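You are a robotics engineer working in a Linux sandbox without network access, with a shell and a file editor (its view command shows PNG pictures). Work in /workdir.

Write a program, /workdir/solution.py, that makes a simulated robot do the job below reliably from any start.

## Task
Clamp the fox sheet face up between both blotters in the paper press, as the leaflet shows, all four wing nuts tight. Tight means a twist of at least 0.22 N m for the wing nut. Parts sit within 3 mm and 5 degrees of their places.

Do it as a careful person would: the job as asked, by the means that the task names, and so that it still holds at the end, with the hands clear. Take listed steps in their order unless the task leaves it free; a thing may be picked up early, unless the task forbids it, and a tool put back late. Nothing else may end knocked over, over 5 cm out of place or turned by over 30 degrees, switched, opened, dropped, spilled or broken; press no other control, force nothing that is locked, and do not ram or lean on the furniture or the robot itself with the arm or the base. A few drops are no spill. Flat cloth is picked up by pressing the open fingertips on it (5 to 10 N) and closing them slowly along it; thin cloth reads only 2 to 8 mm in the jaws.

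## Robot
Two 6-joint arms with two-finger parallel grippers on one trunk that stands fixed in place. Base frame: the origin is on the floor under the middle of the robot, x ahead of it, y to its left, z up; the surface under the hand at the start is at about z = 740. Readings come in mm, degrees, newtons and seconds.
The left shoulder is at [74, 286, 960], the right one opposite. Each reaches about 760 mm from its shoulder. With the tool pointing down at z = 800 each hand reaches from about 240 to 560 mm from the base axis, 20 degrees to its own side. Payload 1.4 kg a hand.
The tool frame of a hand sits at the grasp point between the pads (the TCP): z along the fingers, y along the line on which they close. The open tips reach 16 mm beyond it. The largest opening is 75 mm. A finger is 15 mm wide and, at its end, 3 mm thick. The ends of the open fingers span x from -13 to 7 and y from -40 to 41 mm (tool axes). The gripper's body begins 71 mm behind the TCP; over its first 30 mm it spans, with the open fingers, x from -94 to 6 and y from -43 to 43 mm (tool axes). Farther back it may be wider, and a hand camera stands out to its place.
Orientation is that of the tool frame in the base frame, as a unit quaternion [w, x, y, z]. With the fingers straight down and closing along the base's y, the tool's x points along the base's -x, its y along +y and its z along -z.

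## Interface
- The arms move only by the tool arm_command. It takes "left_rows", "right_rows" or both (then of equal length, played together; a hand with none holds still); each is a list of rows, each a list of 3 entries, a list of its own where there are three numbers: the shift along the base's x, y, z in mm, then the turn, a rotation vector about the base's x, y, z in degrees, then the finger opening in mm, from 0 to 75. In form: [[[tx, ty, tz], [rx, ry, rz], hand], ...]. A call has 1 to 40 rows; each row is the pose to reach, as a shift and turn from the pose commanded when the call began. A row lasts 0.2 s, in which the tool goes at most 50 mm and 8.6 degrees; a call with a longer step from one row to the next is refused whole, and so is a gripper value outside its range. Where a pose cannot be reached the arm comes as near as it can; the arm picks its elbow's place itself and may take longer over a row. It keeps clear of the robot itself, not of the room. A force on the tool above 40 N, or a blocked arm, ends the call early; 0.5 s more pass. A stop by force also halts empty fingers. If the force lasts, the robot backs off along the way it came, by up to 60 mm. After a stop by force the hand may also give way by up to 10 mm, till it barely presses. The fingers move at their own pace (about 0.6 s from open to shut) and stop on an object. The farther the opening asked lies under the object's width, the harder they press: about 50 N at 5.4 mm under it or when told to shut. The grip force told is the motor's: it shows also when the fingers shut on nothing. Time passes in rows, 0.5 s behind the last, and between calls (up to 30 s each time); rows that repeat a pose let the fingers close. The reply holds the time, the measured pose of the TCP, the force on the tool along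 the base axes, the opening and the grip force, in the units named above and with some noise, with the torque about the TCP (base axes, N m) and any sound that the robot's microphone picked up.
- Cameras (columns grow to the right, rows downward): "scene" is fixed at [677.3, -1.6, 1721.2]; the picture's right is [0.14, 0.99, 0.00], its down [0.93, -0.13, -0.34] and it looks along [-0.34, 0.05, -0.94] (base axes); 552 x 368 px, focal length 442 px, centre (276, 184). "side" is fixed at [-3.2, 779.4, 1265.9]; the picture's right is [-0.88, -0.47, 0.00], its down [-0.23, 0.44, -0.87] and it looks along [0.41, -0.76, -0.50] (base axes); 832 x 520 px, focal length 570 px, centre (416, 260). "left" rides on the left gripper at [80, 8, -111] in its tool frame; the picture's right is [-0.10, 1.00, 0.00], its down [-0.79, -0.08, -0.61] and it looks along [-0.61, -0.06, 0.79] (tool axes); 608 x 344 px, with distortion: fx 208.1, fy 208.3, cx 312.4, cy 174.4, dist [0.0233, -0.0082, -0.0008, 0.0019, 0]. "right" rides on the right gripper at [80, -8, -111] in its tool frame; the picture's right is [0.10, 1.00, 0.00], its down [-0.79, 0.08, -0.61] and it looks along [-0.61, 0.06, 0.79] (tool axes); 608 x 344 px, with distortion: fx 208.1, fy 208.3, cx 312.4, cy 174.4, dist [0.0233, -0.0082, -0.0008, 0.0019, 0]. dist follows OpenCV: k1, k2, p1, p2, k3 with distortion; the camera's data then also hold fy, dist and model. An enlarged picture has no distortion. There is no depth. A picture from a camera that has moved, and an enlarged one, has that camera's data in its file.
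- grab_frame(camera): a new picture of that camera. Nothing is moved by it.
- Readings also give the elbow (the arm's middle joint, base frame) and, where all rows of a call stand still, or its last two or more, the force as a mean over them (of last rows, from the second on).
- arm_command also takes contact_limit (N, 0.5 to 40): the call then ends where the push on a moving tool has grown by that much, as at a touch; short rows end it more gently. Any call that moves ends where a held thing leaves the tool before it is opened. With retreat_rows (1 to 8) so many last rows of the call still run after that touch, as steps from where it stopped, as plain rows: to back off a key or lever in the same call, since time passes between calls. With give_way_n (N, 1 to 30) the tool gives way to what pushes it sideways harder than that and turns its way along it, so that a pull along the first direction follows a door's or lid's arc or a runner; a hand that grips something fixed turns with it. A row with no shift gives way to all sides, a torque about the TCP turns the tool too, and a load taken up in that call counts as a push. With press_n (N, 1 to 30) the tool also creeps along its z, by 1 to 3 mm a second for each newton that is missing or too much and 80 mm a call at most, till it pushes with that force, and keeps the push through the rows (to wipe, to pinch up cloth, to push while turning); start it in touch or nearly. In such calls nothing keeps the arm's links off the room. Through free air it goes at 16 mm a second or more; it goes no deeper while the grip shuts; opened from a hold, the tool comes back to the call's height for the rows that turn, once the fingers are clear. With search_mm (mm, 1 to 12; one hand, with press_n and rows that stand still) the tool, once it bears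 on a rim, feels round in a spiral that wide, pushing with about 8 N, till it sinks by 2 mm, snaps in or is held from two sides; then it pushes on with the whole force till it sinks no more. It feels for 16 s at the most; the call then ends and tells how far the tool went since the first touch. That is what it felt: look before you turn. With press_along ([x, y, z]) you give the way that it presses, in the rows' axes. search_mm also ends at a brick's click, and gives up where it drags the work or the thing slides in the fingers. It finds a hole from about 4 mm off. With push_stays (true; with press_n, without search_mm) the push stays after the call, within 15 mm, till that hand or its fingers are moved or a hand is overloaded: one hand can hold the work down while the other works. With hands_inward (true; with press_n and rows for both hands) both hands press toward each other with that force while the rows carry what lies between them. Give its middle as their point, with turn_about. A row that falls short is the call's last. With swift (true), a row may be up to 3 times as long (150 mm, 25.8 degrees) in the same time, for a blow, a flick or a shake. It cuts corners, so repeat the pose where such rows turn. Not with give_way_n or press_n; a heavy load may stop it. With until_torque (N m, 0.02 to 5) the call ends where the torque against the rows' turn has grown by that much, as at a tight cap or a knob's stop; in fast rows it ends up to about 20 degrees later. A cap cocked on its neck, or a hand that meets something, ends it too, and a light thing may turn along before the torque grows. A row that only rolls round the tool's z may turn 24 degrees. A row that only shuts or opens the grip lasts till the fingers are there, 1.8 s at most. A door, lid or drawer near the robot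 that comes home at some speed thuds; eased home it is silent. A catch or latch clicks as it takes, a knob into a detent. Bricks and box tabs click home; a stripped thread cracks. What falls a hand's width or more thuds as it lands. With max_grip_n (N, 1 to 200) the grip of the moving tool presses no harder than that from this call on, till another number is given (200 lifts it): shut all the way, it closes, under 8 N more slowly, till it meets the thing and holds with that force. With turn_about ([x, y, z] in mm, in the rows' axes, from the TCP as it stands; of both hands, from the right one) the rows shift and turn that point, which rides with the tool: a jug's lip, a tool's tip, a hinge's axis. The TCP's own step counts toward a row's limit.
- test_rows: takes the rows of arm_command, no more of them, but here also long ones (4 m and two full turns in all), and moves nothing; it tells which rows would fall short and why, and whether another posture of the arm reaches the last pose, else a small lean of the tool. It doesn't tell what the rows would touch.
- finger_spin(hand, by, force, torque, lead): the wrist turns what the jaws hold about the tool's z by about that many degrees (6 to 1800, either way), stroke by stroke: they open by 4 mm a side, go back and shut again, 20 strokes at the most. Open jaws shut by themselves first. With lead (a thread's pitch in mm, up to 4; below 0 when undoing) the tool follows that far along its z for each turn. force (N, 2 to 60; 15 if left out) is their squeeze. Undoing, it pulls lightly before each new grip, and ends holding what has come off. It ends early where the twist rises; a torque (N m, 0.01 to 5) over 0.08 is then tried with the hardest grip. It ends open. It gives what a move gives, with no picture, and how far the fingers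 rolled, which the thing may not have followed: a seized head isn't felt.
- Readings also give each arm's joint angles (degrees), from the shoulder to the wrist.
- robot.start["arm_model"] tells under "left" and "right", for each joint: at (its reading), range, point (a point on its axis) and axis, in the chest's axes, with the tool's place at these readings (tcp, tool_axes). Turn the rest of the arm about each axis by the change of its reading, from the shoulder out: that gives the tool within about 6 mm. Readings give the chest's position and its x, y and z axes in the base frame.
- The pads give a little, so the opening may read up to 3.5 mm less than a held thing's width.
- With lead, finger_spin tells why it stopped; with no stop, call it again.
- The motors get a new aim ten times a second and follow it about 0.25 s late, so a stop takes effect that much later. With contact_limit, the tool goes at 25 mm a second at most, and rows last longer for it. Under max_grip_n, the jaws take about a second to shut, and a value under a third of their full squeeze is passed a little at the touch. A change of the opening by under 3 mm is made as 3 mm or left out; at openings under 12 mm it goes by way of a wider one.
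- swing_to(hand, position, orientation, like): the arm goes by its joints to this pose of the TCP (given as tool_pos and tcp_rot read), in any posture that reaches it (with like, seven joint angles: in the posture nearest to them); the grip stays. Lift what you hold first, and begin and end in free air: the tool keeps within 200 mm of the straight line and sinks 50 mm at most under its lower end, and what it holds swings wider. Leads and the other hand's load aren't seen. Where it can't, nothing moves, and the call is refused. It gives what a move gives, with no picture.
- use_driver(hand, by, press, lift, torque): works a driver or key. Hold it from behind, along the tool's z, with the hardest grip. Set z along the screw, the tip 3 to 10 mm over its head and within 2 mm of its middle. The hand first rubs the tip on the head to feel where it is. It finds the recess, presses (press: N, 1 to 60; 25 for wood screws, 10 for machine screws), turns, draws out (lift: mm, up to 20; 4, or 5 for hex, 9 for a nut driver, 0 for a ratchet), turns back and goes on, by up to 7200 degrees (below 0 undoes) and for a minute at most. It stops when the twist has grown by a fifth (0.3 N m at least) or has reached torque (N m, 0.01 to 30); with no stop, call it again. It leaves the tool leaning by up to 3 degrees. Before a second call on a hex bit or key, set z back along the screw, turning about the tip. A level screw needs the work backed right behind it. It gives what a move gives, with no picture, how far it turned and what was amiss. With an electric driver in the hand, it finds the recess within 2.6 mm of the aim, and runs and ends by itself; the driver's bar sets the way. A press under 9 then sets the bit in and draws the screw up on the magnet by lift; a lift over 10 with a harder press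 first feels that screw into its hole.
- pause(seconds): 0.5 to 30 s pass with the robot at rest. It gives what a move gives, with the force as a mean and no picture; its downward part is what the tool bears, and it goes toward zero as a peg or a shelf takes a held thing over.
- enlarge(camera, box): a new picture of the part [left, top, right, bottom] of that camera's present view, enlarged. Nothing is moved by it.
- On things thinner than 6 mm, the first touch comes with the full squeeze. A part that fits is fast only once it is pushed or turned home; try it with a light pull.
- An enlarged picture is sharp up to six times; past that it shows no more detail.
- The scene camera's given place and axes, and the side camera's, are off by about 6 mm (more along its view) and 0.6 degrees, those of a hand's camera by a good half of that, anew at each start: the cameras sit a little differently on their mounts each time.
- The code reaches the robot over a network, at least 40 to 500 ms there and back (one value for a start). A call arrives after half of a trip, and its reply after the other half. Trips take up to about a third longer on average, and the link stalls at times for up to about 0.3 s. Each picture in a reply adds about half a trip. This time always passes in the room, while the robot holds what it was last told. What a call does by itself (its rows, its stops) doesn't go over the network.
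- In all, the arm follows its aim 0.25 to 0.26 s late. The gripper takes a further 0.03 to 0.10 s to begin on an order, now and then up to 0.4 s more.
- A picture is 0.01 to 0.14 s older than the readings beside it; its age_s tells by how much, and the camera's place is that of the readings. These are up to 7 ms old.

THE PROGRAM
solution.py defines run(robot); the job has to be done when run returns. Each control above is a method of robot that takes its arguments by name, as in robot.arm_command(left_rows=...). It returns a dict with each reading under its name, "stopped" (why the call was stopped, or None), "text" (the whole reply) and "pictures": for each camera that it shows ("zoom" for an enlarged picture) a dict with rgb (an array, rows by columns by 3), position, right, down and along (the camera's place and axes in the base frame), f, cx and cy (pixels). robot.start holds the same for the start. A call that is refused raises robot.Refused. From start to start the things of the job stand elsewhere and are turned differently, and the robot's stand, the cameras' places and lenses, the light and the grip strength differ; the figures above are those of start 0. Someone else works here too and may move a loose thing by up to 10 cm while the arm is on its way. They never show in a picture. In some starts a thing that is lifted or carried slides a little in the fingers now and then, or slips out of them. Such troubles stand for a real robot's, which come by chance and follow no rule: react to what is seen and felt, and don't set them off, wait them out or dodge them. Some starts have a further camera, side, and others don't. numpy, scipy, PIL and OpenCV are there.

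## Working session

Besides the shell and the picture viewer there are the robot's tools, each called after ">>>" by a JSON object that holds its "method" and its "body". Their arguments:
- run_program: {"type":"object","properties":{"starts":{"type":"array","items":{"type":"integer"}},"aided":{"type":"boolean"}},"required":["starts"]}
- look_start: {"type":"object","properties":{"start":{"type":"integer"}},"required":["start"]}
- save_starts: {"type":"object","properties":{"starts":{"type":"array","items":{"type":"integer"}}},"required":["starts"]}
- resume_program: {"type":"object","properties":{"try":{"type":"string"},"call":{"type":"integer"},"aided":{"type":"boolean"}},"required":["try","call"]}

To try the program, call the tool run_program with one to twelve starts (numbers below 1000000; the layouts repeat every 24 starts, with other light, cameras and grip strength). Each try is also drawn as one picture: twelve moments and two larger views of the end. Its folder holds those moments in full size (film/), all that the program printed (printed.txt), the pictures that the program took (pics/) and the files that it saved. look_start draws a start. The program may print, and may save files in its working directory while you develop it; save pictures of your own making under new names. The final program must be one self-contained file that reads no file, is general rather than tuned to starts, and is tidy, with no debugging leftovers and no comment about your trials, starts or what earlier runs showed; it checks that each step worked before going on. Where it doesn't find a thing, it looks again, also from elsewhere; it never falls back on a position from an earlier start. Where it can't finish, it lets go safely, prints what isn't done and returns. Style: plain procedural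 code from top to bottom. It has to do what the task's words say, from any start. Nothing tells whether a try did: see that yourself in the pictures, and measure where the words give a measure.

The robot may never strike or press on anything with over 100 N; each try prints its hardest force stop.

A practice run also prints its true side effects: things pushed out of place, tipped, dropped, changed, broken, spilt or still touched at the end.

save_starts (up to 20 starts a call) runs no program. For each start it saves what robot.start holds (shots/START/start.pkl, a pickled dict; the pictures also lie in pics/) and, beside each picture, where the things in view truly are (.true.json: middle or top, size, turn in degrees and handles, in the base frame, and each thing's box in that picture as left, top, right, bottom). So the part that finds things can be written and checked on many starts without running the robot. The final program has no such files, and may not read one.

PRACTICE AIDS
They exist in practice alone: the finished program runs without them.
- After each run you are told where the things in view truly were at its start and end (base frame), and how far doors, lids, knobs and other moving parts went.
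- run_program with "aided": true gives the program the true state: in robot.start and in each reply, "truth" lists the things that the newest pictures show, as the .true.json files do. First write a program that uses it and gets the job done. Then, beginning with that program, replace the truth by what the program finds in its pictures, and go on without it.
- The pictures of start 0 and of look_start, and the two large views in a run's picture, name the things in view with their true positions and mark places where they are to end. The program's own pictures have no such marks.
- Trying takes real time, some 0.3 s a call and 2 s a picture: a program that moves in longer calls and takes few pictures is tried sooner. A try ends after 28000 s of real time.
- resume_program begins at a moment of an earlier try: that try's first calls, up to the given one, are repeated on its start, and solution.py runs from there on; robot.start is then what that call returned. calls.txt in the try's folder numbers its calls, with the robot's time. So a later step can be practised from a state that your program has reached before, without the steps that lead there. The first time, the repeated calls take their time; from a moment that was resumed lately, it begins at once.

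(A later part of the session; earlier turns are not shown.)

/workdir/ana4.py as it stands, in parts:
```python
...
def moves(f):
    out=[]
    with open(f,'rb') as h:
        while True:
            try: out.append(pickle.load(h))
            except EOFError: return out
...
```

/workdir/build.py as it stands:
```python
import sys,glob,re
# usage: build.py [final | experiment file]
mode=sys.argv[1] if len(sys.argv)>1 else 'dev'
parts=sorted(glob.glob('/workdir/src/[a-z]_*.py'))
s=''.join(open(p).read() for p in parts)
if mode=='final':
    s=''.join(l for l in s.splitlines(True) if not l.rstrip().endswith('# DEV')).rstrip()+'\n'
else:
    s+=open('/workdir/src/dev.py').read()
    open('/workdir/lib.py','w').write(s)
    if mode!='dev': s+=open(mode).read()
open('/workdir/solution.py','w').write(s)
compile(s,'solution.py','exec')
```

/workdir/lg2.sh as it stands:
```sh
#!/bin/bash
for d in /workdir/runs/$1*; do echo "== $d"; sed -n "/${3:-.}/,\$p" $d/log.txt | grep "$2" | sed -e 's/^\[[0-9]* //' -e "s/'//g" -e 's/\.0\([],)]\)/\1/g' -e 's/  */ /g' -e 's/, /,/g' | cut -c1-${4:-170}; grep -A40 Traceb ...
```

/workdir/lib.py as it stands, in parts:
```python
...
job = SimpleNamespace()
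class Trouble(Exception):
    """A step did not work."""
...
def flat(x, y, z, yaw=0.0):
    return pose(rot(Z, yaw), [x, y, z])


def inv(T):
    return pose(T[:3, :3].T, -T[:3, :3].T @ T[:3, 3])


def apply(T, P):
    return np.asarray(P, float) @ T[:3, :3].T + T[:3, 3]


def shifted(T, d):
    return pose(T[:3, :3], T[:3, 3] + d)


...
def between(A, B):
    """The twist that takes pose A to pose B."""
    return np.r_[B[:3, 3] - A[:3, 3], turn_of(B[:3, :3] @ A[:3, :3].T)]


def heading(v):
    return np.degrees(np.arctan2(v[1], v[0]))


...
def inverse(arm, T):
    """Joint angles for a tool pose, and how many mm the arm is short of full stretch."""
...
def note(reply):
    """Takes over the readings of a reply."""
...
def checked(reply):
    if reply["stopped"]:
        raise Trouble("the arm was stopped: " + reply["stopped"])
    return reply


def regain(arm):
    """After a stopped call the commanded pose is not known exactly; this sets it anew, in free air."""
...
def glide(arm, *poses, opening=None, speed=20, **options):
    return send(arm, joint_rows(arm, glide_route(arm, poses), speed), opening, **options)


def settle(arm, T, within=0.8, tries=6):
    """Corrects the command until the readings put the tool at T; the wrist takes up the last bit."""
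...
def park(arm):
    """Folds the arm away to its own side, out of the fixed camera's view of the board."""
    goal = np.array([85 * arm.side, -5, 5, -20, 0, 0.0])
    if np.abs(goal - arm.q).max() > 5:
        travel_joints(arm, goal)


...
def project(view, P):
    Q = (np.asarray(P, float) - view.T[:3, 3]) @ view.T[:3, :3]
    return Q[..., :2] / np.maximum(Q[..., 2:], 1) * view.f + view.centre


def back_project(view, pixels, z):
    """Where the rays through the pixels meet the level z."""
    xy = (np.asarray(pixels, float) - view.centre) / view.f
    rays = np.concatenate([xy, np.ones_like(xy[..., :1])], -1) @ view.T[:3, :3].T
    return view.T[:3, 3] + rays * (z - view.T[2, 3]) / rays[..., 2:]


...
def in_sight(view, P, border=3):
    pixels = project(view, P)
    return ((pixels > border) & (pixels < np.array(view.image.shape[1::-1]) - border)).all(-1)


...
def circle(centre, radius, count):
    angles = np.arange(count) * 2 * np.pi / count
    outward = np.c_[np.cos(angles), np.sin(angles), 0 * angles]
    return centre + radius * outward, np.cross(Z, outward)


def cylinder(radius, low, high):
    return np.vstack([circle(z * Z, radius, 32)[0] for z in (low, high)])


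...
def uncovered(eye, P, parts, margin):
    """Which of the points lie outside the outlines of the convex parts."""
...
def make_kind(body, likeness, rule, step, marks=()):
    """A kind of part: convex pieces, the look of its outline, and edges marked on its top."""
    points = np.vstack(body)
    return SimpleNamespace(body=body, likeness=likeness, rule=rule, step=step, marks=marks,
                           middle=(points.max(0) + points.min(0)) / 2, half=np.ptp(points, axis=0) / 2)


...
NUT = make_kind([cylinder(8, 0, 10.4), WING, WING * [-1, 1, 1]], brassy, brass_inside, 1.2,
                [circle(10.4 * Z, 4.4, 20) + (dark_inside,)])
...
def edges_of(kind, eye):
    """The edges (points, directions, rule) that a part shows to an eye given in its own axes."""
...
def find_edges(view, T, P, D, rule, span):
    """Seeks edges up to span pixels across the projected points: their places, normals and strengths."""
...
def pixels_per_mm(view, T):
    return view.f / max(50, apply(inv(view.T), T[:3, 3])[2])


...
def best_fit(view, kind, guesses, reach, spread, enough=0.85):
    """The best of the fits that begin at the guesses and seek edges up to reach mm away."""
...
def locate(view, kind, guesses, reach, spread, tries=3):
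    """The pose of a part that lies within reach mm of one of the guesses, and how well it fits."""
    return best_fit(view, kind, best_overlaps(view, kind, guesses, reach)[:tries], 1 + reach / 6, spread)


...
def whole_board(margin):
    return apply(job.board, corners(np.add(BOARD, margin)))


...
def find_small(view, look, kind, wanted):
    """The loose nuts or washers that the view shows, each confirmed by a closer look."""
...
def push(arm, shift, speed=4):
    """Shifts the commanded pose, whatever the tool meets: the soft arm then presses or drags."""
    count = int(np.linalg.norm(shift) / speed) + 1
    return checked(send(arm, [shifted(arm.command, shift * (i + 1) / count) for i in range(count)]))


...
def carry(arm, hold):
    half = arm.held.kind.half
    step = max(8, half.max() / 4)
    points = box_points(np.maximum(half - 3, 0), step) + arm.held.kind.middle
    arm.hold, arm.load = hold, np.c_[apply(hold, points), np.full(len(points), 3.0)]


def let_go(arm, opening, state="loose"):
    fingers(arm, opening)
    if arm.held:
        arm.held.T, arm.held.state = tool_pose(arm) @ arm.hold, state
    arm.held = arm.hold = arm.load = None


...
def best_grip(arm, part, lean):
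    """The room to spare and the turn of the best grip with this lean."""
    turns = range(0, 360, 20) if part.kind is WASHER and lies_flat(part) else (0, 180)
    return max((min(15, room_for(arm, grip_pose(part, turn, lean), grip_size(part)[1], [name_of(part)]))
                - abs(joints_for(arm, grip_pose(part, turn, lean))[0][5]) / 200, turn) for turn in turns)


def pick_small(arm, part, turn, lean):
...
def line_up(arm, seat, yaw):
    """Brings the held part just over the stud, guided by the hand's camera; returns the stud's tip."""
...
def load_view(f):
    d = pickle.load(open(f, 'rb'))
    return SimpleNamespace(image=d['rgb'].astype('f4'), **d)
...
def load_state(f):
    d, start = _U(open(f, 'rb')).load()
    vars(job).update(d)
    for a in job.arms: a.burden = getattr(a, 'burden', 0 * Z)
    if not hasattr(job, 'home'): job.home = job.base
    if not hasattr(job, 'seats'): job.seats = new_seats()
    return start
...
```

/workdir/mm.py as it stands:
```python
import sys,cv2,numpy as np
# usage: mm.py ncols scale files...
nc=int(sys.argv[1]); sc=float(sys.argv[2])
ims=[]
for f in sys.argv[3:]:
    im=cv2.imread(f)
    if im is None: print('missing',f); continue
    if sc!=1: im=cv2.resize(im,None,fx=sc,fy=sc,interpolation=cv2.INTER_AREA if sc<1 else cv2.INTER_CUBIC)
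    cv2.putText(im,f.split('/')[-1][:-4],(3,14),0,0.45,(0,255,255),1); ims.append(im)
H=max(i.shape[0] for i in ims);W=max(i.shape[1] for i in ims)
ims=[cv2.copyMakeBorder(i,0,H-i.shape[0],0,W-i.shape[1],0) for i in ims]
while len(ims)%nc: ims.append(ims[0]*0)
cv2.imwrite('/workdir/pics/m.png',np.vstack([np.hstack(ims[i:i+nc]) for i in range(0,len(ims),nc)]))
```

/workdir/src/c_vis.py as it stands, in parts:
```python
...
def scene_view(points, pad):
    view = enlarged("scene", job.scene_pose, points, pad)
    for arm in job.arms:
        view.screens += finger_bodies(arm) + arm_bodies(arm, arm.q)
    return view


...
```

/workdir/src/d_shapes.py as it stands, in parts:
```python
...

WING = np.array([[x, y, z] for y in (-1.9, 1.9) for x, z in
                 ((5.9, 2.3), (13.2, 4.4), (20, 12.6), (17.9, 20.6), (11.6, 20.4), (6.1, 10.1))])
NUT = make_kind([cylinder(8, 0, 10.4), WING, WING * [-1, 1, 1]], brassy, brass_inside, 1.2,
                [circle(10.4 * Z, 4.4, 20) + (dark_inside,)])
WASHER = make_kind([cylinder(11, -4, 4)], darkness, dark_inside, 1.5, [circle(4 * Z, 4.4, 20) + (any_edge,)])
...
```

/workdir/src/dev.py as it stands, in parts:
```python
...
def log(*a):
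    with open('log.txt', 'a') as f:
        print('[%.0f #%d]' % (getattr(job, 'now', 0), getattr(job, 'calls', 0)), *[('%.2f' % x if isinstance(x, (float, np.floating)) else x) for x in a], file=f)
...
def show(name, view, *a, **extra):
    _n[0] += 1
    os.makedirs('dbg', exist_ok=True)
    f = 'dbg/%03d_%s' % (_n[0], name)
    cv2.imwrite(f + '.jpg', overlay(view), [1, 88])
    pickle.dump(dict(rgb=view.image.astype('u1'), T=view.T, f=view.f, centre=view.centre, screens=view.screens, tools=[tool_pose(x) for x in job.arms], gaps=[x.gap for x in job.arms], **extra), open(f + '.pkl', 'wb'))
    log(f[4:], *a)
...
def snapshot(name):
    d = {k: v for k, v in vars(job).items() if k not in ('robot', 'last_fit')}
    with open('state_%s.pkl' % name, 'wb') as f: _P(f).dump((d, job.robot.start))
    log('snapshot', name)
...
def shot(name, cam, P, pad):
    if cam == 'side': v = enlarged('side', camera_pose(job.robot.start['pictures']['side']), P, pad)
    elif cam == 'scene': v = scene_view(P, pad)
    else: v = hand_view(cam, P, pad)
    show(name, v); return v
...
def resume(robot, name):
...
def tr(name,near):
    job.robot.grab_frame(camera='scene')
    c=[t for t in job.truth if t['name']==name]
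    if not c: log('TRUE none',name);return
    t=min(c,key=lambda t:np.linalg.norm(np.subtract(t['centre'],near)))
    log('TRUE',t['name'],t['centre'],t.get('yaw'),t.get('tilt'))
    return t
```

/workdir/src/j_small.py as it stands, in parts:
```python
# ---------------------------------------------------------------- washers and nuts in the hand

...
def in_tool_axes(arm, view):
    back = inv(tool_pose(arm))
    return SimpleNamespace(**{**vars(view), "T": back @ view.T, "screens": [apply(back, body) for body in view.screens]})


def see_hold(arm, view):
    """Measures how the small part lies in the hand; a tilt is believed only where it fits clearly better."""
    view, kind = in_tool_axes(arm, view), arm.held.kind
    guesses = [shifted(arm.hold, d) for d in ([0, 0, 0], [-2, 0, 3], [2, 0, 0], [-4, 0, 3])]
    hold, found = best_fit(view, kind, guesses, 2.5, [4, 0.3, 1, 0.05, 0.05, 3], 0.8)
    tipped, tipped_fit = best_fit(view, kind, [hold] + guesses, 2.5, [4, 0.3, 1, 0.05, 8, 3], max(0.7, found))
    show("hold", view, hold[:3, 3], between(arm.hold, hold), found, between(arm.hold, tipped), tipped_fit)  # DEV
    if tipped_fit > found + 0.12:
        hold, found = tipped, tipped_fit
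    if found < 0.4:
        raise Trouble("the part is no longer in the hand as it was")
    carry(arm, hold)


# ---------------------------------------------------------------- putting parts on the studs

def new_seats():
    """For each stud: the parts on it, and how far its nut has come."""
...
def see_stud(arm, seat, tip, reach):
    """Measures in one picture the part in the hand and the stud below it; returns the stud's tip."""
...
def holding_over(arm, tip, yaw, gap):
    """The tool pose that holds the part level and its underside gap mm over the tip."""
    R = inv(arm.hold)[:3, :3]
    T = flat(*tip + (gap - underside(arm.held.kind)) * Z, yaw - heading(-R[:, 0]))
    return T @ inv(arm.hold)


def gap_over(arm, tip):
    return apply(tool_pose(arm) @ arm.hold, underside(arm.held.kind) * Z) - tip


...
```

```bash
cd /workdir && ./lg2.sh 036 . ; python3 mm.py 5 0.6 runs/036_start0/dbg/*.jpg
```

```text
== /workdir/runs/036_start0
#255] RESUMED 033_start0/state_plate.pkl 0.30
#255] plan 4.24 220 15.00 -31.84 0.06
#257] 001_look [ 0.07 -4.13 1.63 -1.08 0.15 0.04] 0.89
#260] 002_look [ 0.88 -0.88 0.82 -0.05 -0.15 0.14] 0.79
#261] down [-1.21 1.21 -0.1 0.18 0.12 0.14] [-0.2 0.9 4.2]
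#262] gap 20.50 22
#266] 003_hold [ 1.79 -0.08 14.34] [ 0.52 -0.03 0.49 0. 0. 0.06] 0.88 [ 0.51 -0.03 0.51 0. 0.18 0.05] 0.90
#266] 004_stud [ 0.47 -0.07 0.17] 0.93
#271] settle gave up [-1.37 1.05 0.68 0.3 0.37 0.04]
#272] 005_hold [ 1.84 -0.04 14.26] [ 0.05 0.03 -0.08 0. 0. -0.37] 0.96 [ 0.1 0.04 -0.16 0. 0.19 -0.3 ] 0.96
#272] 006_stud [ 0.03 -0.51 0.13] 0.93
#272] lined [ 1.42 -0.59 6.27]
#276] settle gave up [-0.74 0.51 0.92 0.43 0.2 0.37]
#277] 007_hold [ 1.82 -0.04 14.28] [-0.02 0.01 0.02 0. 0. -0.39] 0.94 [ 0.05 0.01 -0.09 0. 0.23 -0.65] 0.94
#277] 008_stud [-0.37 -0.17 0.08] 0.94
#277] lined [ 1.19 -0.49 6. ]
#281] settle gave up [ 0.16 0.03 0.96 0.23 -0.35 0.52]
#282] 009_hold [ 1.88 -0.06 14.2 ] [ 0.06 -0.02 -0.08 0. 0. -0.02] 0.95 [ 0.07 -0.01 -0.1 0. 0.06 0.03] 0.95
#282] 010_stud [-0.01 -0.03 0.05] 0.93
#282] lined [-0.34 -0.06 6.05]
#283] washer [-0.67 0.94 -1.03] [ 0.8 -0.3 7.2]
#284] washer [ 0.76 -0.14 -3.46] [ 1.4 -0.4 0.2]
#285] washer [ 1.19 0.58 -8.7 ] [ 1.6 -0.1 -0.6]
#289] 011_seated [ 1.45 -0.3 0.01 -0. -0. -0. ] 0.88
#290] TRUE spacer washer [401,103,791] 157.00 0
#290] plan 11.67 220 14.96 -45.82 0.06
#292] 012_look [ 0.49 -4.93 2.61 -1.1 0.21 0.02] 0.91
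#298] 013_look [ 0.22 0.14 0.66 0.03 0.06 -0.06] 0.86
#300] bear -0.82 [-0.8 1.2 7.5]
#300] down [-0.2 -0.32 -0.82 -0.09 0.12 0.22] [-0.8 1.2 7.5]
#301] gap 20.80 22
#305] 014_hold [ 0.34 -0.08 15.71] [-0.94 -0.04 1.87 0. -0. -0.25] 0.77 [-0.32 -0.02 0.97 0. 0.15 -0.7 ] 0.78
#305] 015_stud [ 0.67 -1.74 0.09] 0.95
#307] 016_hold [ 1.29 -0.07 14.36] [ 0.94 0.01 -1.35 0. -0. -0.7 ] 0.96 [ 1.09 0.03 -1.58 0. 0.23 -1.14] 0.97
#307] 017_stud [-0.12 0.06 0.17] 0.98
#307] lined [-0.66 0.46 9.29]
#311] settle gave up [ 0.28 -0.3 0.05 0.13 -0.09 0.03]
#312] 018_hold [ 1.44 -0.05 14.13] [ 0.15 0.02 -0.23 0. 0. -0.27] 0.97 [-0.14 -0.02 0.24 0. -0.26 -0.67] 0.97
#312] 019_stud [-0.49 -0.65 0.16] 0.98
#312] lined [0.06 1.04 6.99]
#316] settle gave up [-0.44 -0.06 0.24 0.27 -0.18 0.2 ]
#317] 020_hold [ 1.42 -0.05 14.15] [-0.02 0.01 0.02 0. 0. -0.26] 0.95 [ 0.05 0.01 -0.08 0. 0.27 -0.52] 0.96
#317] 021_stud [0. 0.27 0.14] 0.95
#317] lined [ 0.39 -0.31 6.6 ]
#318] washer [-0.02 0.5 -7.35] [ 0.7 -0.2 -0.1]
#322] 022_seated [ 0.34 -0.69 0.01 -0. -0. -0. ] 0.88
#323] TRUE spacer washer [409,-46,791] -50.00 0
#324] plan 14.94 0
#326] 023_look [-1.76 -0.64 -3.53 0.44 1.4 -0.24] 0.82
#328] 024_look [ 0.78 0.45 -1.33 -0.29 -0.37 -0.1 ] 0.82
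#329] down [-1.8 -0.82 1.69 0.15 0.34 0.14] [-2. -0.4 7.8]
#330] gap 14.90 16
#334] 025_hold [ 1.57 0.05 19.5 ] [-0.42 0.05 1.72 -0. 0. -0.42] 0.83 [-1.12 0.12 2.76 -0. -0.28 -0.37] 0.85
#334] 026_stud [-1.35 0.2 0.01] 0.80
#339] settle gave up [ 0.28 0.24 1.2 -0.1 -0.12 -0.09]
#340] 027_hold [ 0.33 0.14 21.29] [-1.24 0.09 1.79 -0. -0. -0.31] 0.75 [-1.05 0.08 1.47 -0. -0.74 -0.27] 0.77
#340] 028_stud [ 0.27 0.15 -0.03] 0.74
#340] lined [-1.57 0.87 4.32]
#344] settle gave up [ 0.01 -0.16 0.27 0.05 -0.04 -0.13]
#345] 029_hold [ 0.66 0.1 20.86] [ 0.32 -0.04 -0.43 -0. 0. -0.01] 0.73 [ 0.4 -0.05 -0.61 -0.01 -0.88 0.04] 0.77
#345] 030_stud [-0.08 -0.02 -0.03] 0.75
#345] lined [ 0.31 -0.14 7.12]
#346] TRUE wing nut [412,-49,826] -56.00 1
#346] snapshot nut
```

View /workdir/pics/m.png

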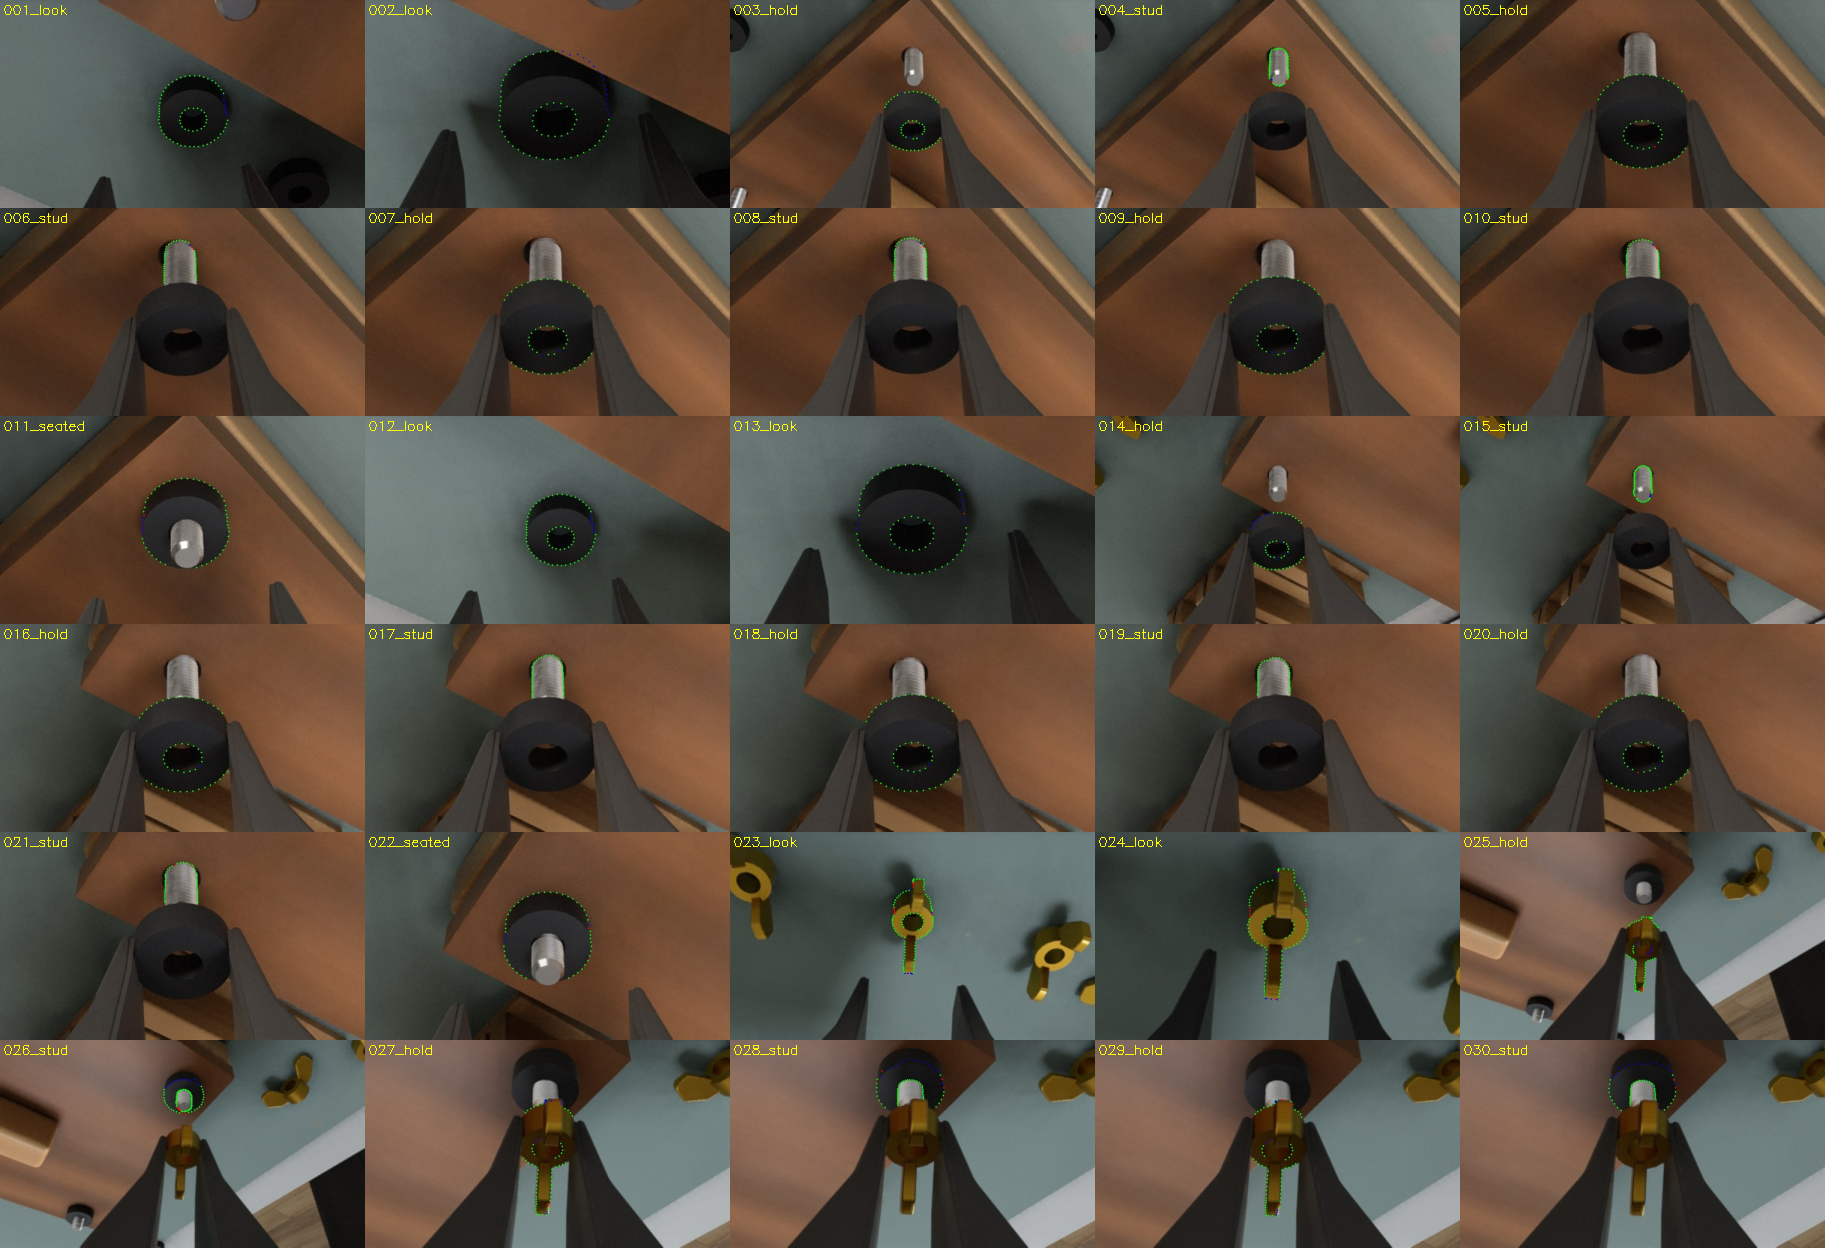

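```bash
cd /workdir && cat > t7.py <<'E'
from lib import *
import lib
load_state('runs/036_start0/state_nut.pkl');R=job.arms[1]
out=[]
v=load_view('runs/036_start0/dbg/029_hold.pkl')
hold,f=best_fit(v,NUT,[shifted(R.hold,[2.3,0,-3.4])],2.5,[4,.3,.01,.05,.05,3]);print(hold[:3,3],f)
def draw(v,T,box,k=4):
    im=cv2.resize(np.clip(v.image[box[1]:box[3],box[0]:box[2],::-1]*1.3,0,255).astype('u1'),None,fx=k,fy=k,interpolation=cv2.INTER_CUBIC)
    for P,D,_ in edges_of(NUT,apply(inv(T),v.T[:3,3])):
        for p in (project(v,apply(T,P))-box[:2])*k: cv2.circle(im,(int(p[0]),int(p[1])),2,(0,255,0),-1)
    return im
out.append(draw(v,hold,(230,70,390,310)))
v=load_view('runs/036_start0/dbg/024_look.pkl');nut=R.held
T0=flat(*back_project(v,[305,130],744.3+5)[:2],744.3,heading(v.tools[1][:3,0]))
T,f=locate(v,NUT,[T0],6,[5,5,.01,.05,.05,5]);print(T[:3,3],f)
out.append(draw(v,T,(230,40,390,280)))
cv2.imwrite('pics/m.png',np.hstack(out))
E
python3 t7.py
```

```text
[ 3.06 -0.08 17.46] 0.7449255585670471
[ 326.75 -200.92  744.3 ] 0.6828927993774414
```

View /workdir/pics/m.png

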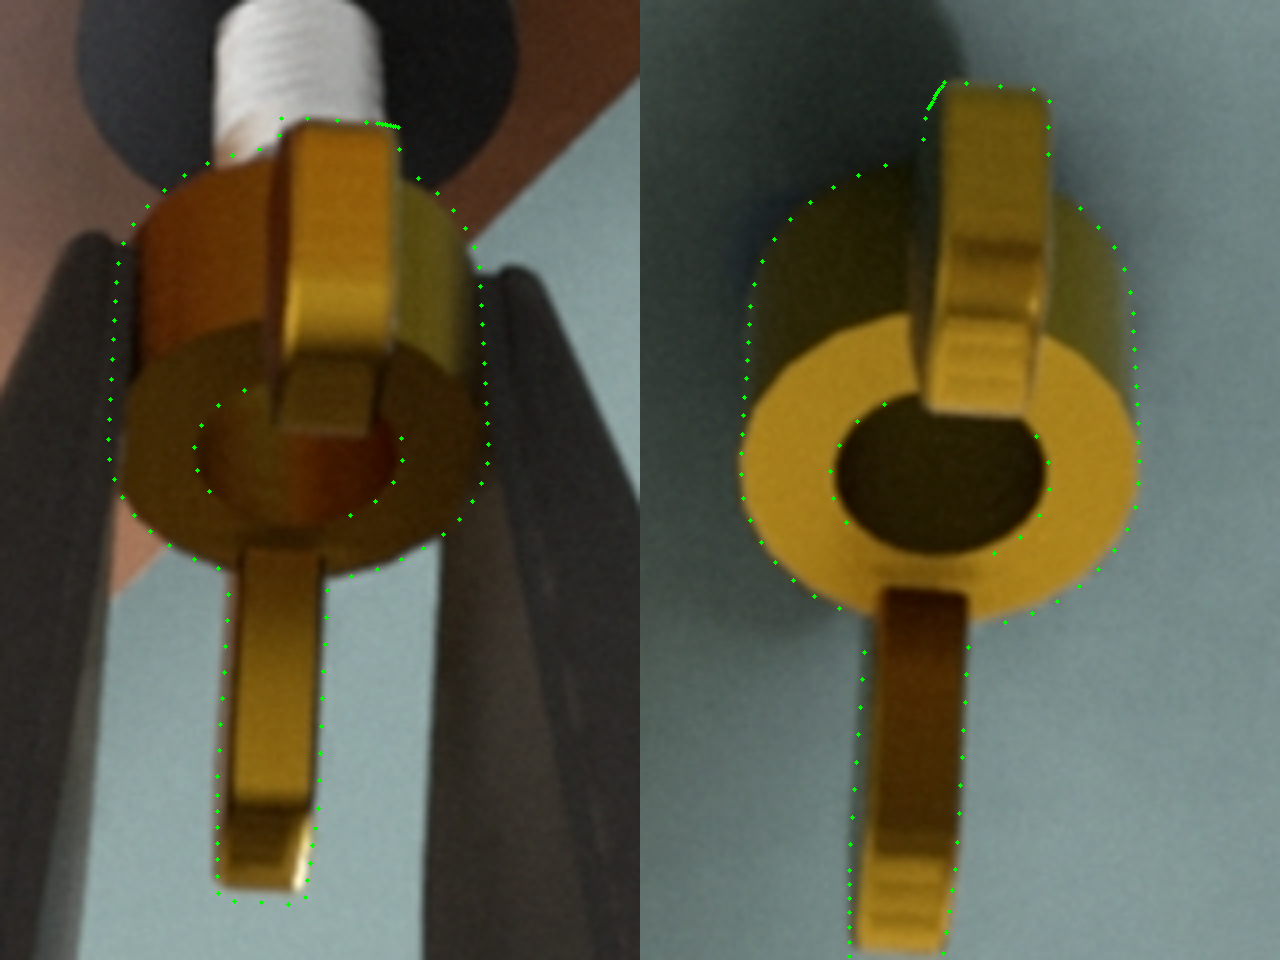

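```bash
cd /workdir && cat > t8.py <<'E'
from lib import *
import lib
load_state('runs/036_start0/state_nut.pkl');R=job.arms[1]
def mk(r=8,h=10.4,b=4.4,t=1.9,tip=(17.9,20.6),low=(20,12.6)):
    W=np.array([[x,y,z] for y in (-t,t) for x,z in ((5.9,2.3),(13.2,4.4),low,tip,(11.6,20.2),(6.1,10.1))])
    return make_kind([cylinder(r,0,h),W,W*[-1,1,1]],brassy,brass_inside,1.2,[circle(h*Z,b,20)+(dark_inside,)])
def resid(v,T,K):
    o=[]
    for P,D,rule in edges_of(K,apply(inv(T),v.T[:3,3])):
        sh=in_sight(v,apply(T,P))&uncovered(v.T[:3,3],apply(T,P),v.screens,.5)
        sp,n,st=find_edges(v,T,P[sh],D[sh],rule,5);m=((sp-project(v,apply(T,P[sh])))*n).sum(1)/pixels_per_mm(v,T)
        o+=[(p,mm) for p,mm,s in zip(P[sh],m,st) if s>.5]
    P=np.array([p for p,m in o]);m=np.array([m for p,m in o]);r=np.hypot(P[:,0],P[:,1])
    g={'bore':r<5,'bot':(P[:,2]<.5)&(r>7),'top':(abs(P[:,2]-10.3)<.4)&(abs(r-8)<.4),'side':(abs(P[:,2]-5)<4.5)&(abs(P[:,1])>7),'fartip':(P[:,0]<-15)&(abs(P[:,1])<1.7),'neartip':(P[:,0]>15)&(abs(P[:,1])<1.7),'wing':(abs(P[:,0])>9)&(abs(P[:,1])>1.7)}
    return {k:round(float(np.median(m[s])),2) for k,s in g.items() if s.any()}
for K in (NUT,mk(7.9,10.3,4.35,1.8,(17.3,20.2),(19.8,12.6))):
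  for f in ('025_hold','027_hold','029_hold'):
    v=load_view(f'runs/036_start0/dbg/{f}.pkl')
    hold,fd=best_fit(v,K,[shifted(R.hold,[2.3,0,-3.2])],2.5,[4,.3,.01,.05,.05,3]);print(hold[:3,3],round(fd,2),resid(v,hold,K),end=' ')
    hold,fd=best_fit(v,K,[hold],2.5,[4,.3,3,.05,.05,3]);print(hold[:3,3],round(fd,2))
  v=load_view('runs/036_start0/dbg/024_look.pkl')
  T0=flat(*back_project(v,[305,130],744.3+5)[:2],744.3,heading(v.tools[1][:3,0]))
  T,f=locate(v,K,[T0],6,[5,5,.01,.05,.05,5]);print(T[:3,3],f,resid(v,T,K),best_fit(v,K,[T],2,[5,5,3,.05,.05,5])[0][:3,3])
print(R.hold)
E
python3 t8.py
```

```text
[ 2.51  0.05 17.66] 0.7 {'bore': -0.0, 'bot': -0.08, 'top': -0.38, 'neartip': -0.85, 'wing': -0.1} [ 0.87  0.14 20.63] 0.86
[ 2.99 -0.09 17.66] 0.73 {'bore': -0.05, 'bot': -0.33, 'top': -0.02, 'neartip': -0.45, 'wing': -0.12} [ 2.65 -0.07 18.15] 0.78
[ 2.94 -0.07 17.66] 0.77 {'bore': -0.06, 'bot': -0.27, 'top': -0.06, 'neartip': -0.5, 'wing': -0.08} [ 2.15 -0.09 18.85] 0.79
[ 326.75 -200.92  744.3 ] 0.6828927993774414 {'bore': -0.2, 'bot': 0.01, 'top': -0.17, 'side': -0.3, 'fartip': -0.83, 'neartip': -0.02, 'wing': -0.05} [ 328.46 -200.37  741.69]
[ 2.63  0.02 17.66] 0.86 {'bore': 0.02, 'bot': -0.12, 'top': -0.17, 'neartip': -0.09, 'wing': -0.02} [ 1.96  0.06 18.78] 0.86
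[ 2.79 -0.06 17.66] 0.81 {'bore': -0.06, 'bot': -0.12, 'top': -0.02, 'neartip': 0.08, 'wing': 0.03} [ 3.27 -0.1  17.04] 0.87
[ 2.81 -0.07 17.66] 0.83 {'bore': -0.05, 'bot': -0.11, 'top': 0.0, 'neartip': 0.09, 'wing': 0.04} [ 2.97 -0.12 17.43] 0.81
[ 326.6  -201.01  744.3 ] 0.8741098046302795 {'bore': -0.14, 'bot': 0.0, 'top': 0.02, 'side': -0.25, 'fartip': -0.01, 'neartip': 0.02, 'wing': -0.01} [ 326.67 -200.98  744.2 ]
[[-0.98  0.02 -0.2   0.66]
 [ 0.01  1.    0.01  0.1 ]
 [ 0.2   0.01 -0.98 20.86]
 [ 0.    0.    0.    1.  ]]
```

```bash
cd /workdir && python3 - <<'E'
s=open('src/d_shapes.py').read()
s=s.replace("for y in (-1.9, 1.9)","for y in (-1.8, 1.8)").replace("(20, 12.6), (17.9, 20.6), (11.6, 20.4)","(19.8, 12.6), (17.3, 20.2), (11.6, 20.2)").replace("cylinder(8, 0, 10.4)","cylinder(7.9, 0, 10.3)").replace("circle(10.4 * Z, 4.4, 20)","circle(10.3 * Z, 4.35, 20)")
open('src/d_shapes.py','w').write(s)
s=open('src/j_small.py').read()
a=s.index('def see_hold');b=s.index('# ------',a)
s=s[:a]+'''def see_hold(arm, view):
    """Measures how the small part lies in the hand; that it has sunk or tipped is believed only where it is plain."""
    view, kind = in_tool_axes(arm, view), arm.held.kind
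    hold, found = best_fit(view, kind, [shifted(arm.hold, x * X) for x in (0, 2, -2, -5)], 2.5, [4, 0.3, 0.02, 0.05, 0.05, 3], 0.75)
    sunk, sunk_fit = best_fit(view, kind, [hold, shifted(hold, [-2, 0, 3])], 2.5, [4, 0.3, 2, 0.05, 0.05, 3], max(0.7, found))
    tipped, tipped_fit = best_fit(view, kind, [sunk], 2.5, [4, 0.3, 2, 0.05, 8, 3])
    show("hold", view, hold[:3, 3], found, sunk[:3, 3], sunk_fit, between(arm.hold, tipped)[4], tipped_fit)  # DEV
    if abs(sunk[2, 3] - hold[2, 3]) > 2 and sunk_fit > found + 0.03:
        hold, found = sunk, sunk_fit
    if abs(between(hold, tipped)[4]) > 3 and tipped_fit > found + 0.1:
        hold, found = tipped, tipped_fit
    if found < 0.4:
        raise Trouble("the part is no longer in the hand as it was")
    carry(arm, hold)


'''+s[b:]
open('src/j_small.py','w').write(s)
E
cat > exp8.py <<'E'
def st(tag,R,tip):
    lag=inverse(R,R.command)[0]-R.q
    log(tag,gap_over(R,tip),'F',R.force,'T',R.torque,'lag',lag,'q6 %.0f'%R.q[5],'gap',R.gap)
def run(robot):
    resume(robot,'nut');L,R=job.arms
    i,yaw,tip=job.x;seat=job.seats[i]
    carry(R,shifted(R.hold,[2.2,0,-3.2]))
    for _ in range(2):
        settle(R,holding_over(R,tip,yaw,6),0.4,4)
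        tip=see_stud(R,seat,tip,3);log('lined',gap_over(R,tip))
    tr('wing nut',tip)
    checked(glide(R,holding_over(R,tip,yaw,-3),speed=3));st('down',R,tip)
    for k in range(3):
        push(R,-3*Z);st('push',R,tip)
    tr('wing nut',tip);shot('on',R,[tip,tip-20*Z,tip+20*Z],14)
    job.x=(i,yaw,tip);snapshot('touch')
    for k in range(6):
        checked(glide(R,holding_over(R,tip,yaw-30*(k+1),-9),speed=24));st('turn',R,tip);tr('wing nut',tip)
    shot('on',R,[tip,tip-20*Z,tip+20*Z],14)
    checked(glide(R,holding_over(R,tip,yaw-180,8),speed=4));st('pull',R,tip);tr('wing nut',tip)
E
python3 build.py exp8.py
```

```text
(no output)
```

>>> {"method": "resume_program", "body": {"try": "036_start0", "call": 346, "aided": true}}

```text
start 0: the program crashed; ended at 514 s after 5 calls; force stops 0; side effects: none; picture: runs/037_start0/film.png
truly, at the start (base frame, mm): press base middle [503.0, 34.0, 776.0], turned -87.0 degrees; blotter middle [483.0, -158.0, 815.0], turned 90.0 degrees; fox sheet middle [483.0, -111.0, 805.0], turned -90.0 degrees; blotter middle [483.0, -208.0, 815.0], turned 90.0 degrees; press plate middle [469.0, 273.0, 767.0], turned -3.0 degrees; spacer washer middle [349.0, 74.0, 752.0], turned 48.0 degrees; spacer washer middle [344.0, 22.0, 752.0], turned -143.0 degrees; spacer washer middle [281.0, 168.0, 752.0], turned 123.0 degrees; spacer washer middle [295.0, 432.0, 752.0], turned 133.0 degrees; wing nut middle [342.0, -73.0, 756.0], turned 87.0 degrees; wing nut middle [326.0, -122.0, 758.0], turned 175.0 degrees; wing nut middle [326.0, -184.0, 758.0], turned -170.0 degrees; wing nut middle [326.0, -246.0, 758.0], turned -155.0 degrees; press drawing board middle [438.0, 100.0, 744.0], turned -90.0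 degrees; sheet holder middle [483.0, -160.0, 762.0], turned -90.0 degrees
truly, at the end (base frame, mm): press base middle [503.0, 34.0, 776.0], turned -87.0 degrees; press plate middle [503.0, 34.0, 794.0], turned -86.0 degrees; spacer washer middle [401.0, 103.0, 791.0], turned 157.0 degrees; spacer washer middle [409.0, -46.0, 791.0], turned -50.0 degrees; spacer washer middle [281.0, 168.0, 752.0], turned 123.0 degrees; spacer washer middle [295.0, 432.0, 752.0], turned 133.0 degrees; wing nut middle [342.0, -75.0, 756.0], turned 87.0 degrees; wing nut middle [326.0, -122.0, 758.0], turned 175.0 degrees; wing nut middle [388.0, -125.0, 758.0], turned -82.0 degrees; wing nut middle [326.0, -246.0, 758.0], turned -155.0 degrees; sheet holder middle [483.0, -161.0, 762.0], turned -90.0 degrees; press drawing board middle [438.0, 100.0, 744.0], turned -90.0 degrees; leaflet middle [749.0, 77.0, 873.0], turned -93.0 degrees
Traceback (most recent call last):
  File "solution.py", line 1911, in run
    tip=see_stud(R,seat,tip,3);log('lined',gap_over(R,tip))
  File "solution.py", line 1740, in see_stud
    see_hold(arm, view)
    ~~~~~~~~^^^^^^^^^^^
  File "solution.py", line 1693, in see_hold
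    raise Trouble("the part is no longer in the hand as it was")
<run_path>.Trouble: the part is no longer in the hand as it was
```

```bash
cd /workdir && ./lg2.sh 037 . . 220; python3 mm.py 3 0.8 runs/037_start0/dbg/*.jpg
```

```text
== /workdir/runs/037_start0
#346] RESUMED 036_start0/state_nut.pkl 0.20
#350] settle gave up [ 14.81 50.56 -17.52 2.99 0.58 32.88]
#351] 001_hold [ 2.86 0.1 17.66] 0.00 [ 2.86 0.1 17.66] 0.00 0.00 0.00
<run_path>.Trouble: the part is no longer in the hand as it was
```

```bash
cd /workdir && cat runs/037_start0/log.txt | cut -c1-250; tail -8 runs/037_start0/calls.txt; tail -4 runs/036_start0/calls.txt; cat runs/037_start0/printed.txt | head; python3 - <<'E'
import pickle,numpy as np
np.set_printoptions(precision=1,suppress=True,linewidth=200)
for r in ('036','037'):
    f=open(f'/workdir/runs/{r}_start0/moves.pkl','rb');m=[]
    while 1:
        try:m.append(pickle.load(f))
        except EOFError:break
    for x in m[-4:]:print(r,x[0],len(x[1]),x[1][0],x[1][-1],x[2],x[6])
E
```

```text
[510 #346] RESUMED 036_start0/state_nut.pkl 0.20
[514 #350] settle gave up [ 14.81  50.56 -17.52   2.99   0.58  32.88]
[514 #351] 001_hold [ 2.86  0.1  17.66] 0.00 [ 2.86  0.1  17.66] 0.00 0.00 0.00
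344 508.9 s arm_command
345 509.2 s enlarge
346 509.7 s grab_frame
347 510.8 s arm_command
348 511.8 s arm_command
349 512.8 s arm_command
350 513.8 s arm_command
351 514.0 s enlarge
343 508.8 s arm_command
344 509.9 s arm_command
345 510.1 s enlarge
346 510.7 s grab_frame
Traceback (most recent call last):
  File "solution.py", line 1911, in run
    tip=see_stud(R,seat,tip,3);log('lined',gap_over(R,tip))
  File "solution.py", line 1740, in see_stud
    see_hold(arm, view)
    ~~~~~~~~^^^^^^^^^^^
036 right 2 [ 36.1  43.4 -10.9 -30.1  13.1  86.6] [ 35.3  43.4 -12.3 -28.7  12.9  86.7] [ 35.6  43.1 -12.1 -28.5  13.2  86.6] 14.9
036 right 2 [ 35.3  43.4 -12.3 -28.7  12.9  86.7] [ 35.3  43.4 -12.3 -29.4  12.6  86.7] [ 35.5  43.1 -12.2 -28.7  12.8  86.7] 14.9
036 right 2 [ 35.3  43.4 -12.3 -29.4  12.6  86.7] [ 35.3  43.4 -12.3 -28.5  13.4  86.7] [ 35.5  43.1 -12.  -28.6  13.1  86.7] 14.9
036 right 2 [ 35.3  43.4 -12.3 -28.5  13.4  86.7] [ 35.3  43.4 -12.3 -29.3  13.4  86.7] [ 35.5  43.1 -12.1 -28.7  13.1  86.7] 14.9
037 right 2 [ 35.3  43.4 -12.3 -29.3  13.4  86.7] [ 36.3  43.7 -11.7 -29.6  13.6  86.4] [ 31.8  34.   -0.7 -35.8   9.1  56.9] 0.0
037 right 2 [ 36.3  43.7 -11.7 -29.6  13.6  86.4] [ 36.8  44.3 -12.3 -28.9  13.9  86.9] [ 32.3  34.4  -0.4 -35.5   9.5  56.9] 0.0
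037 right 2 [ 36.8  44.3 -12.3 -28.9  13.9  86.9] [ 36.8  44.3 -12.3 -28.9  13.9  86.9] [ 32.3  34.4  -0.4 -35.5   9.5  56.9] 0.0
037 right 2 [ 36.8  44.3 -12.3 -28.9  13.9  86.9] [ 36.8  44.3 -12.3 -28.9  13.9  86.9] [ 32.3  34.4  -0.4 -35.5   9.5  56.9] 0.0
```

View /workdir/runs/037_start0/film.png

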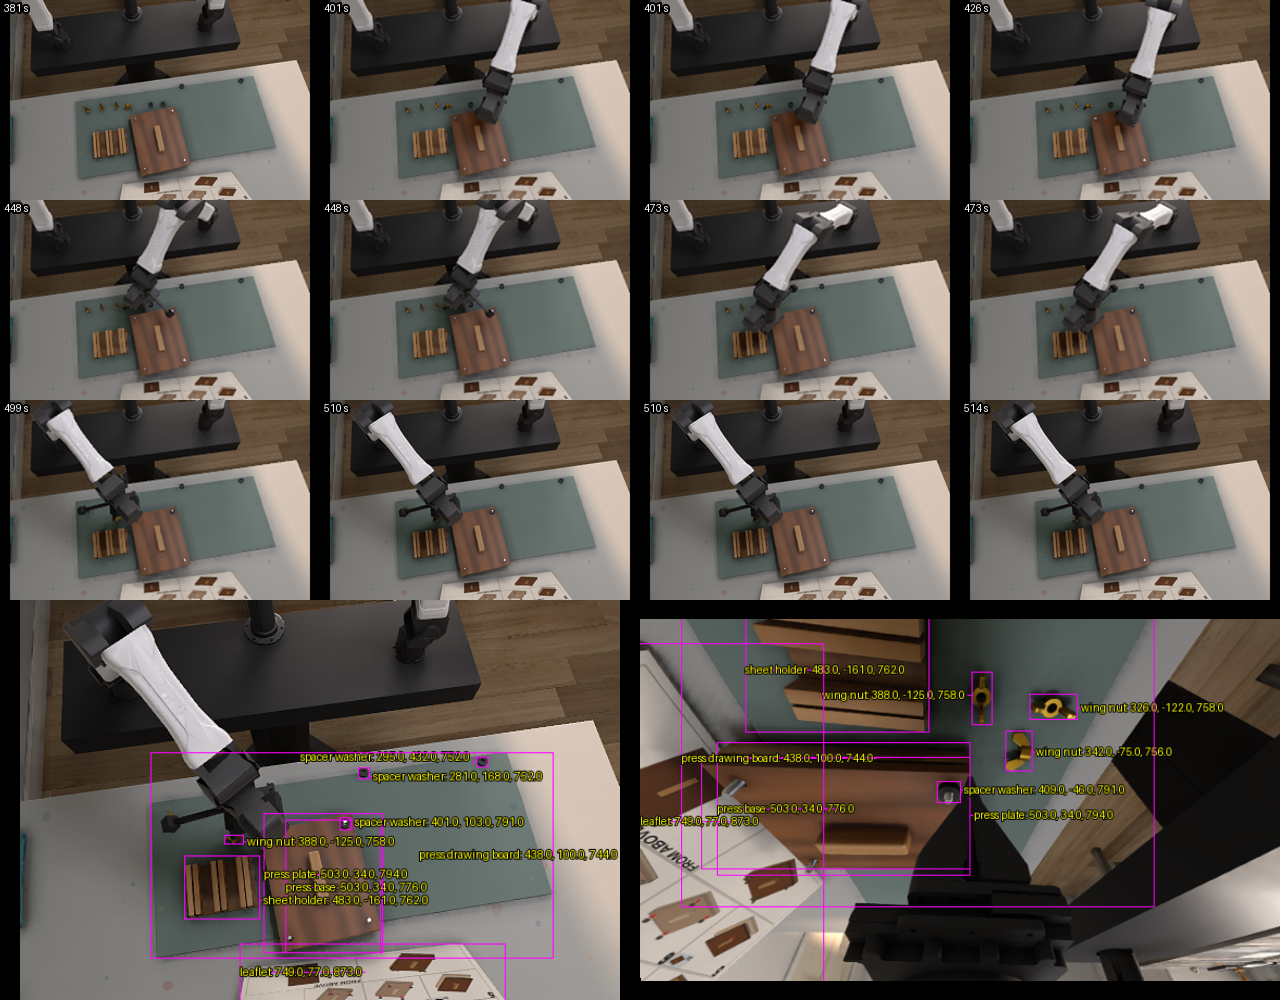

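```bash
cd /workdir && cat > exp8.py <<'E'
def st(tag,R,tip):
    lag=inverse(R,R.command)[0]-R.q
    log(tag,gap_over(R,tip),'F',R.force,'T',R.torque,'lag',lag,'q6 %.0f'%R.q[5],'gap',R.gap)
def run(robot):
    resume(robot,'nut');L,R=job.arms
    i,yaw,tip=job.x;seat=job.seats[i]
    note(job.robot.pause(seconds=.5));log('q',R.q)
    R.adrift=True;regain(R);log('regained',R.q,inverse(R,R.command)[0]-R.q)
    let_go(R,30);park(R);log('parked',R.q,inverse(R,R.command)[0]-R.q)
    job.nuts=find_small(scene_view(whole_board(100),0),scene_view,NUT,4)
    nut=min(job.nuts,key=lambda n:np.linalg.norm(n.T[:2,3]-[388,-140]))
    room,turn=best_grip(R,nut,11);log('plan',room,turn)
    pick_small(R,nut,turn,11)
    tip=line_up(R,seat,yaw)
    tr('wing nut',tip);job.x=(i,yaw,tip);snapshot('over')
    checked(glide(R,holding_over(R,tip,yaw,-3),speed=3));st('down',R,tip)
    for k in range(3):
        push(R,-3*Z);st('push',R,tip)
    tr('wing nut',tip);shot('on',R,[tip,tip-20*Z,tip+20*Z],14)
    snapshot('touch')
    for k in range(6):
        checked(glide(R,holding_over(R,tip,yaw-30*(k+1),-9),speed=24));st('turn',R,tip);tr('wing nut',tip)
    shot('on',R,[tip,tip-20*Z,tip+20*Z],14)
    checked(glide(R,holding_over(R,tip,yaw-180,8),speed=4));st('pull',R,tip);tr('wing nut',tip)
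E
python3 build.py exp8.py
```

```text
(no output)
```

>>> {"method": "resume_program", "body": {"try": "036_start0", "call": 346, "aided": true}}

```text
start 0: the program ran to its end; ended at 578 s after 58 calls; force stops 0; side effects: press nut2 is still touched; picture: runs/038_start0/film.png
truly, at the start (base frame, mm): press base middle [503.0, 34.0, 776.0], turned -87.0 degrees; blotter middle [483.0, -158.0, 815.0], turned 90.0 degrees; fox sheet middle [483.0, -111.0, 805.0], turned -90.0 degrees; blotter middle [483.0, -208.0, 815.0], turned 90.0 degrees; press plate middle [469.0, 273.0, 767.0], turned -3.0 degrees; spacer washer middle [349.0, 74.0, 752.0], turned 48.0 degrees; spacer washer middle [344.0, 22.0, 752.0], turned -143.0 degrees; spacer washer middle [281.0, 168.0, 752.0], turned 123.0 degrees; spacer washer middle [295.0, 432.0, 752.0], turned 133.0 degrees; wing nut middle [342.0, -73.0, 756.0], turned 87.0 degrees; wing nut middle [326.0, -122.0, 758.0], turned 175.0 degrees; wing nut middle [326.0, -184.0, 758.0], turned -170.0 degrees; wing nut middle [326.0, -246.0, 758.0], turned -155.0 degrees; press drawing board middle [438.0, 100.0, 744.0], turned -90.0 degrees; sheet holder middle [483.0, -160.0, 762.0], turned -90.0 degrees
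truly, at the end (base frame, mm): press base middle [503.0, 34.0, 777.0], turned -87.0 degrees; press plate middle [503.0, 34.0, 794.0], turned -86.0 degrees; spacer washer middle [401.0, 103.0, 791.0], turned 157.0 degrees; spacer washer middle [409.0, -47.0, 791.0], turned -51.0 degrees; spacer washer middle [281.0, 168.0, 752.0], turned 123.0 degrees; spacer washer middle [295.0, 432.0, 752.0], turned 133.0 degrees; wing nut middle [342.0, -75.0, 756.0], turned 87.0 degrees; wing nut middle [326.0, -122.0, 758.0], turned 175.0 degrees; wing nut middle [409.0, -46.0, 813.0], turned 115.0 degrees; wing nut middle [326.0, -246.0, 758.0], turned -155.0 degrees; sheet holder middle [483.0, -161.0, 762.0], turned -90.0 degrees; press drawing board middle [438.0, 100.0, 744.0], turned -90.0 degrees; leaflet middle [749.0, 77.0, 873.0], turned -93.0 degrees
```

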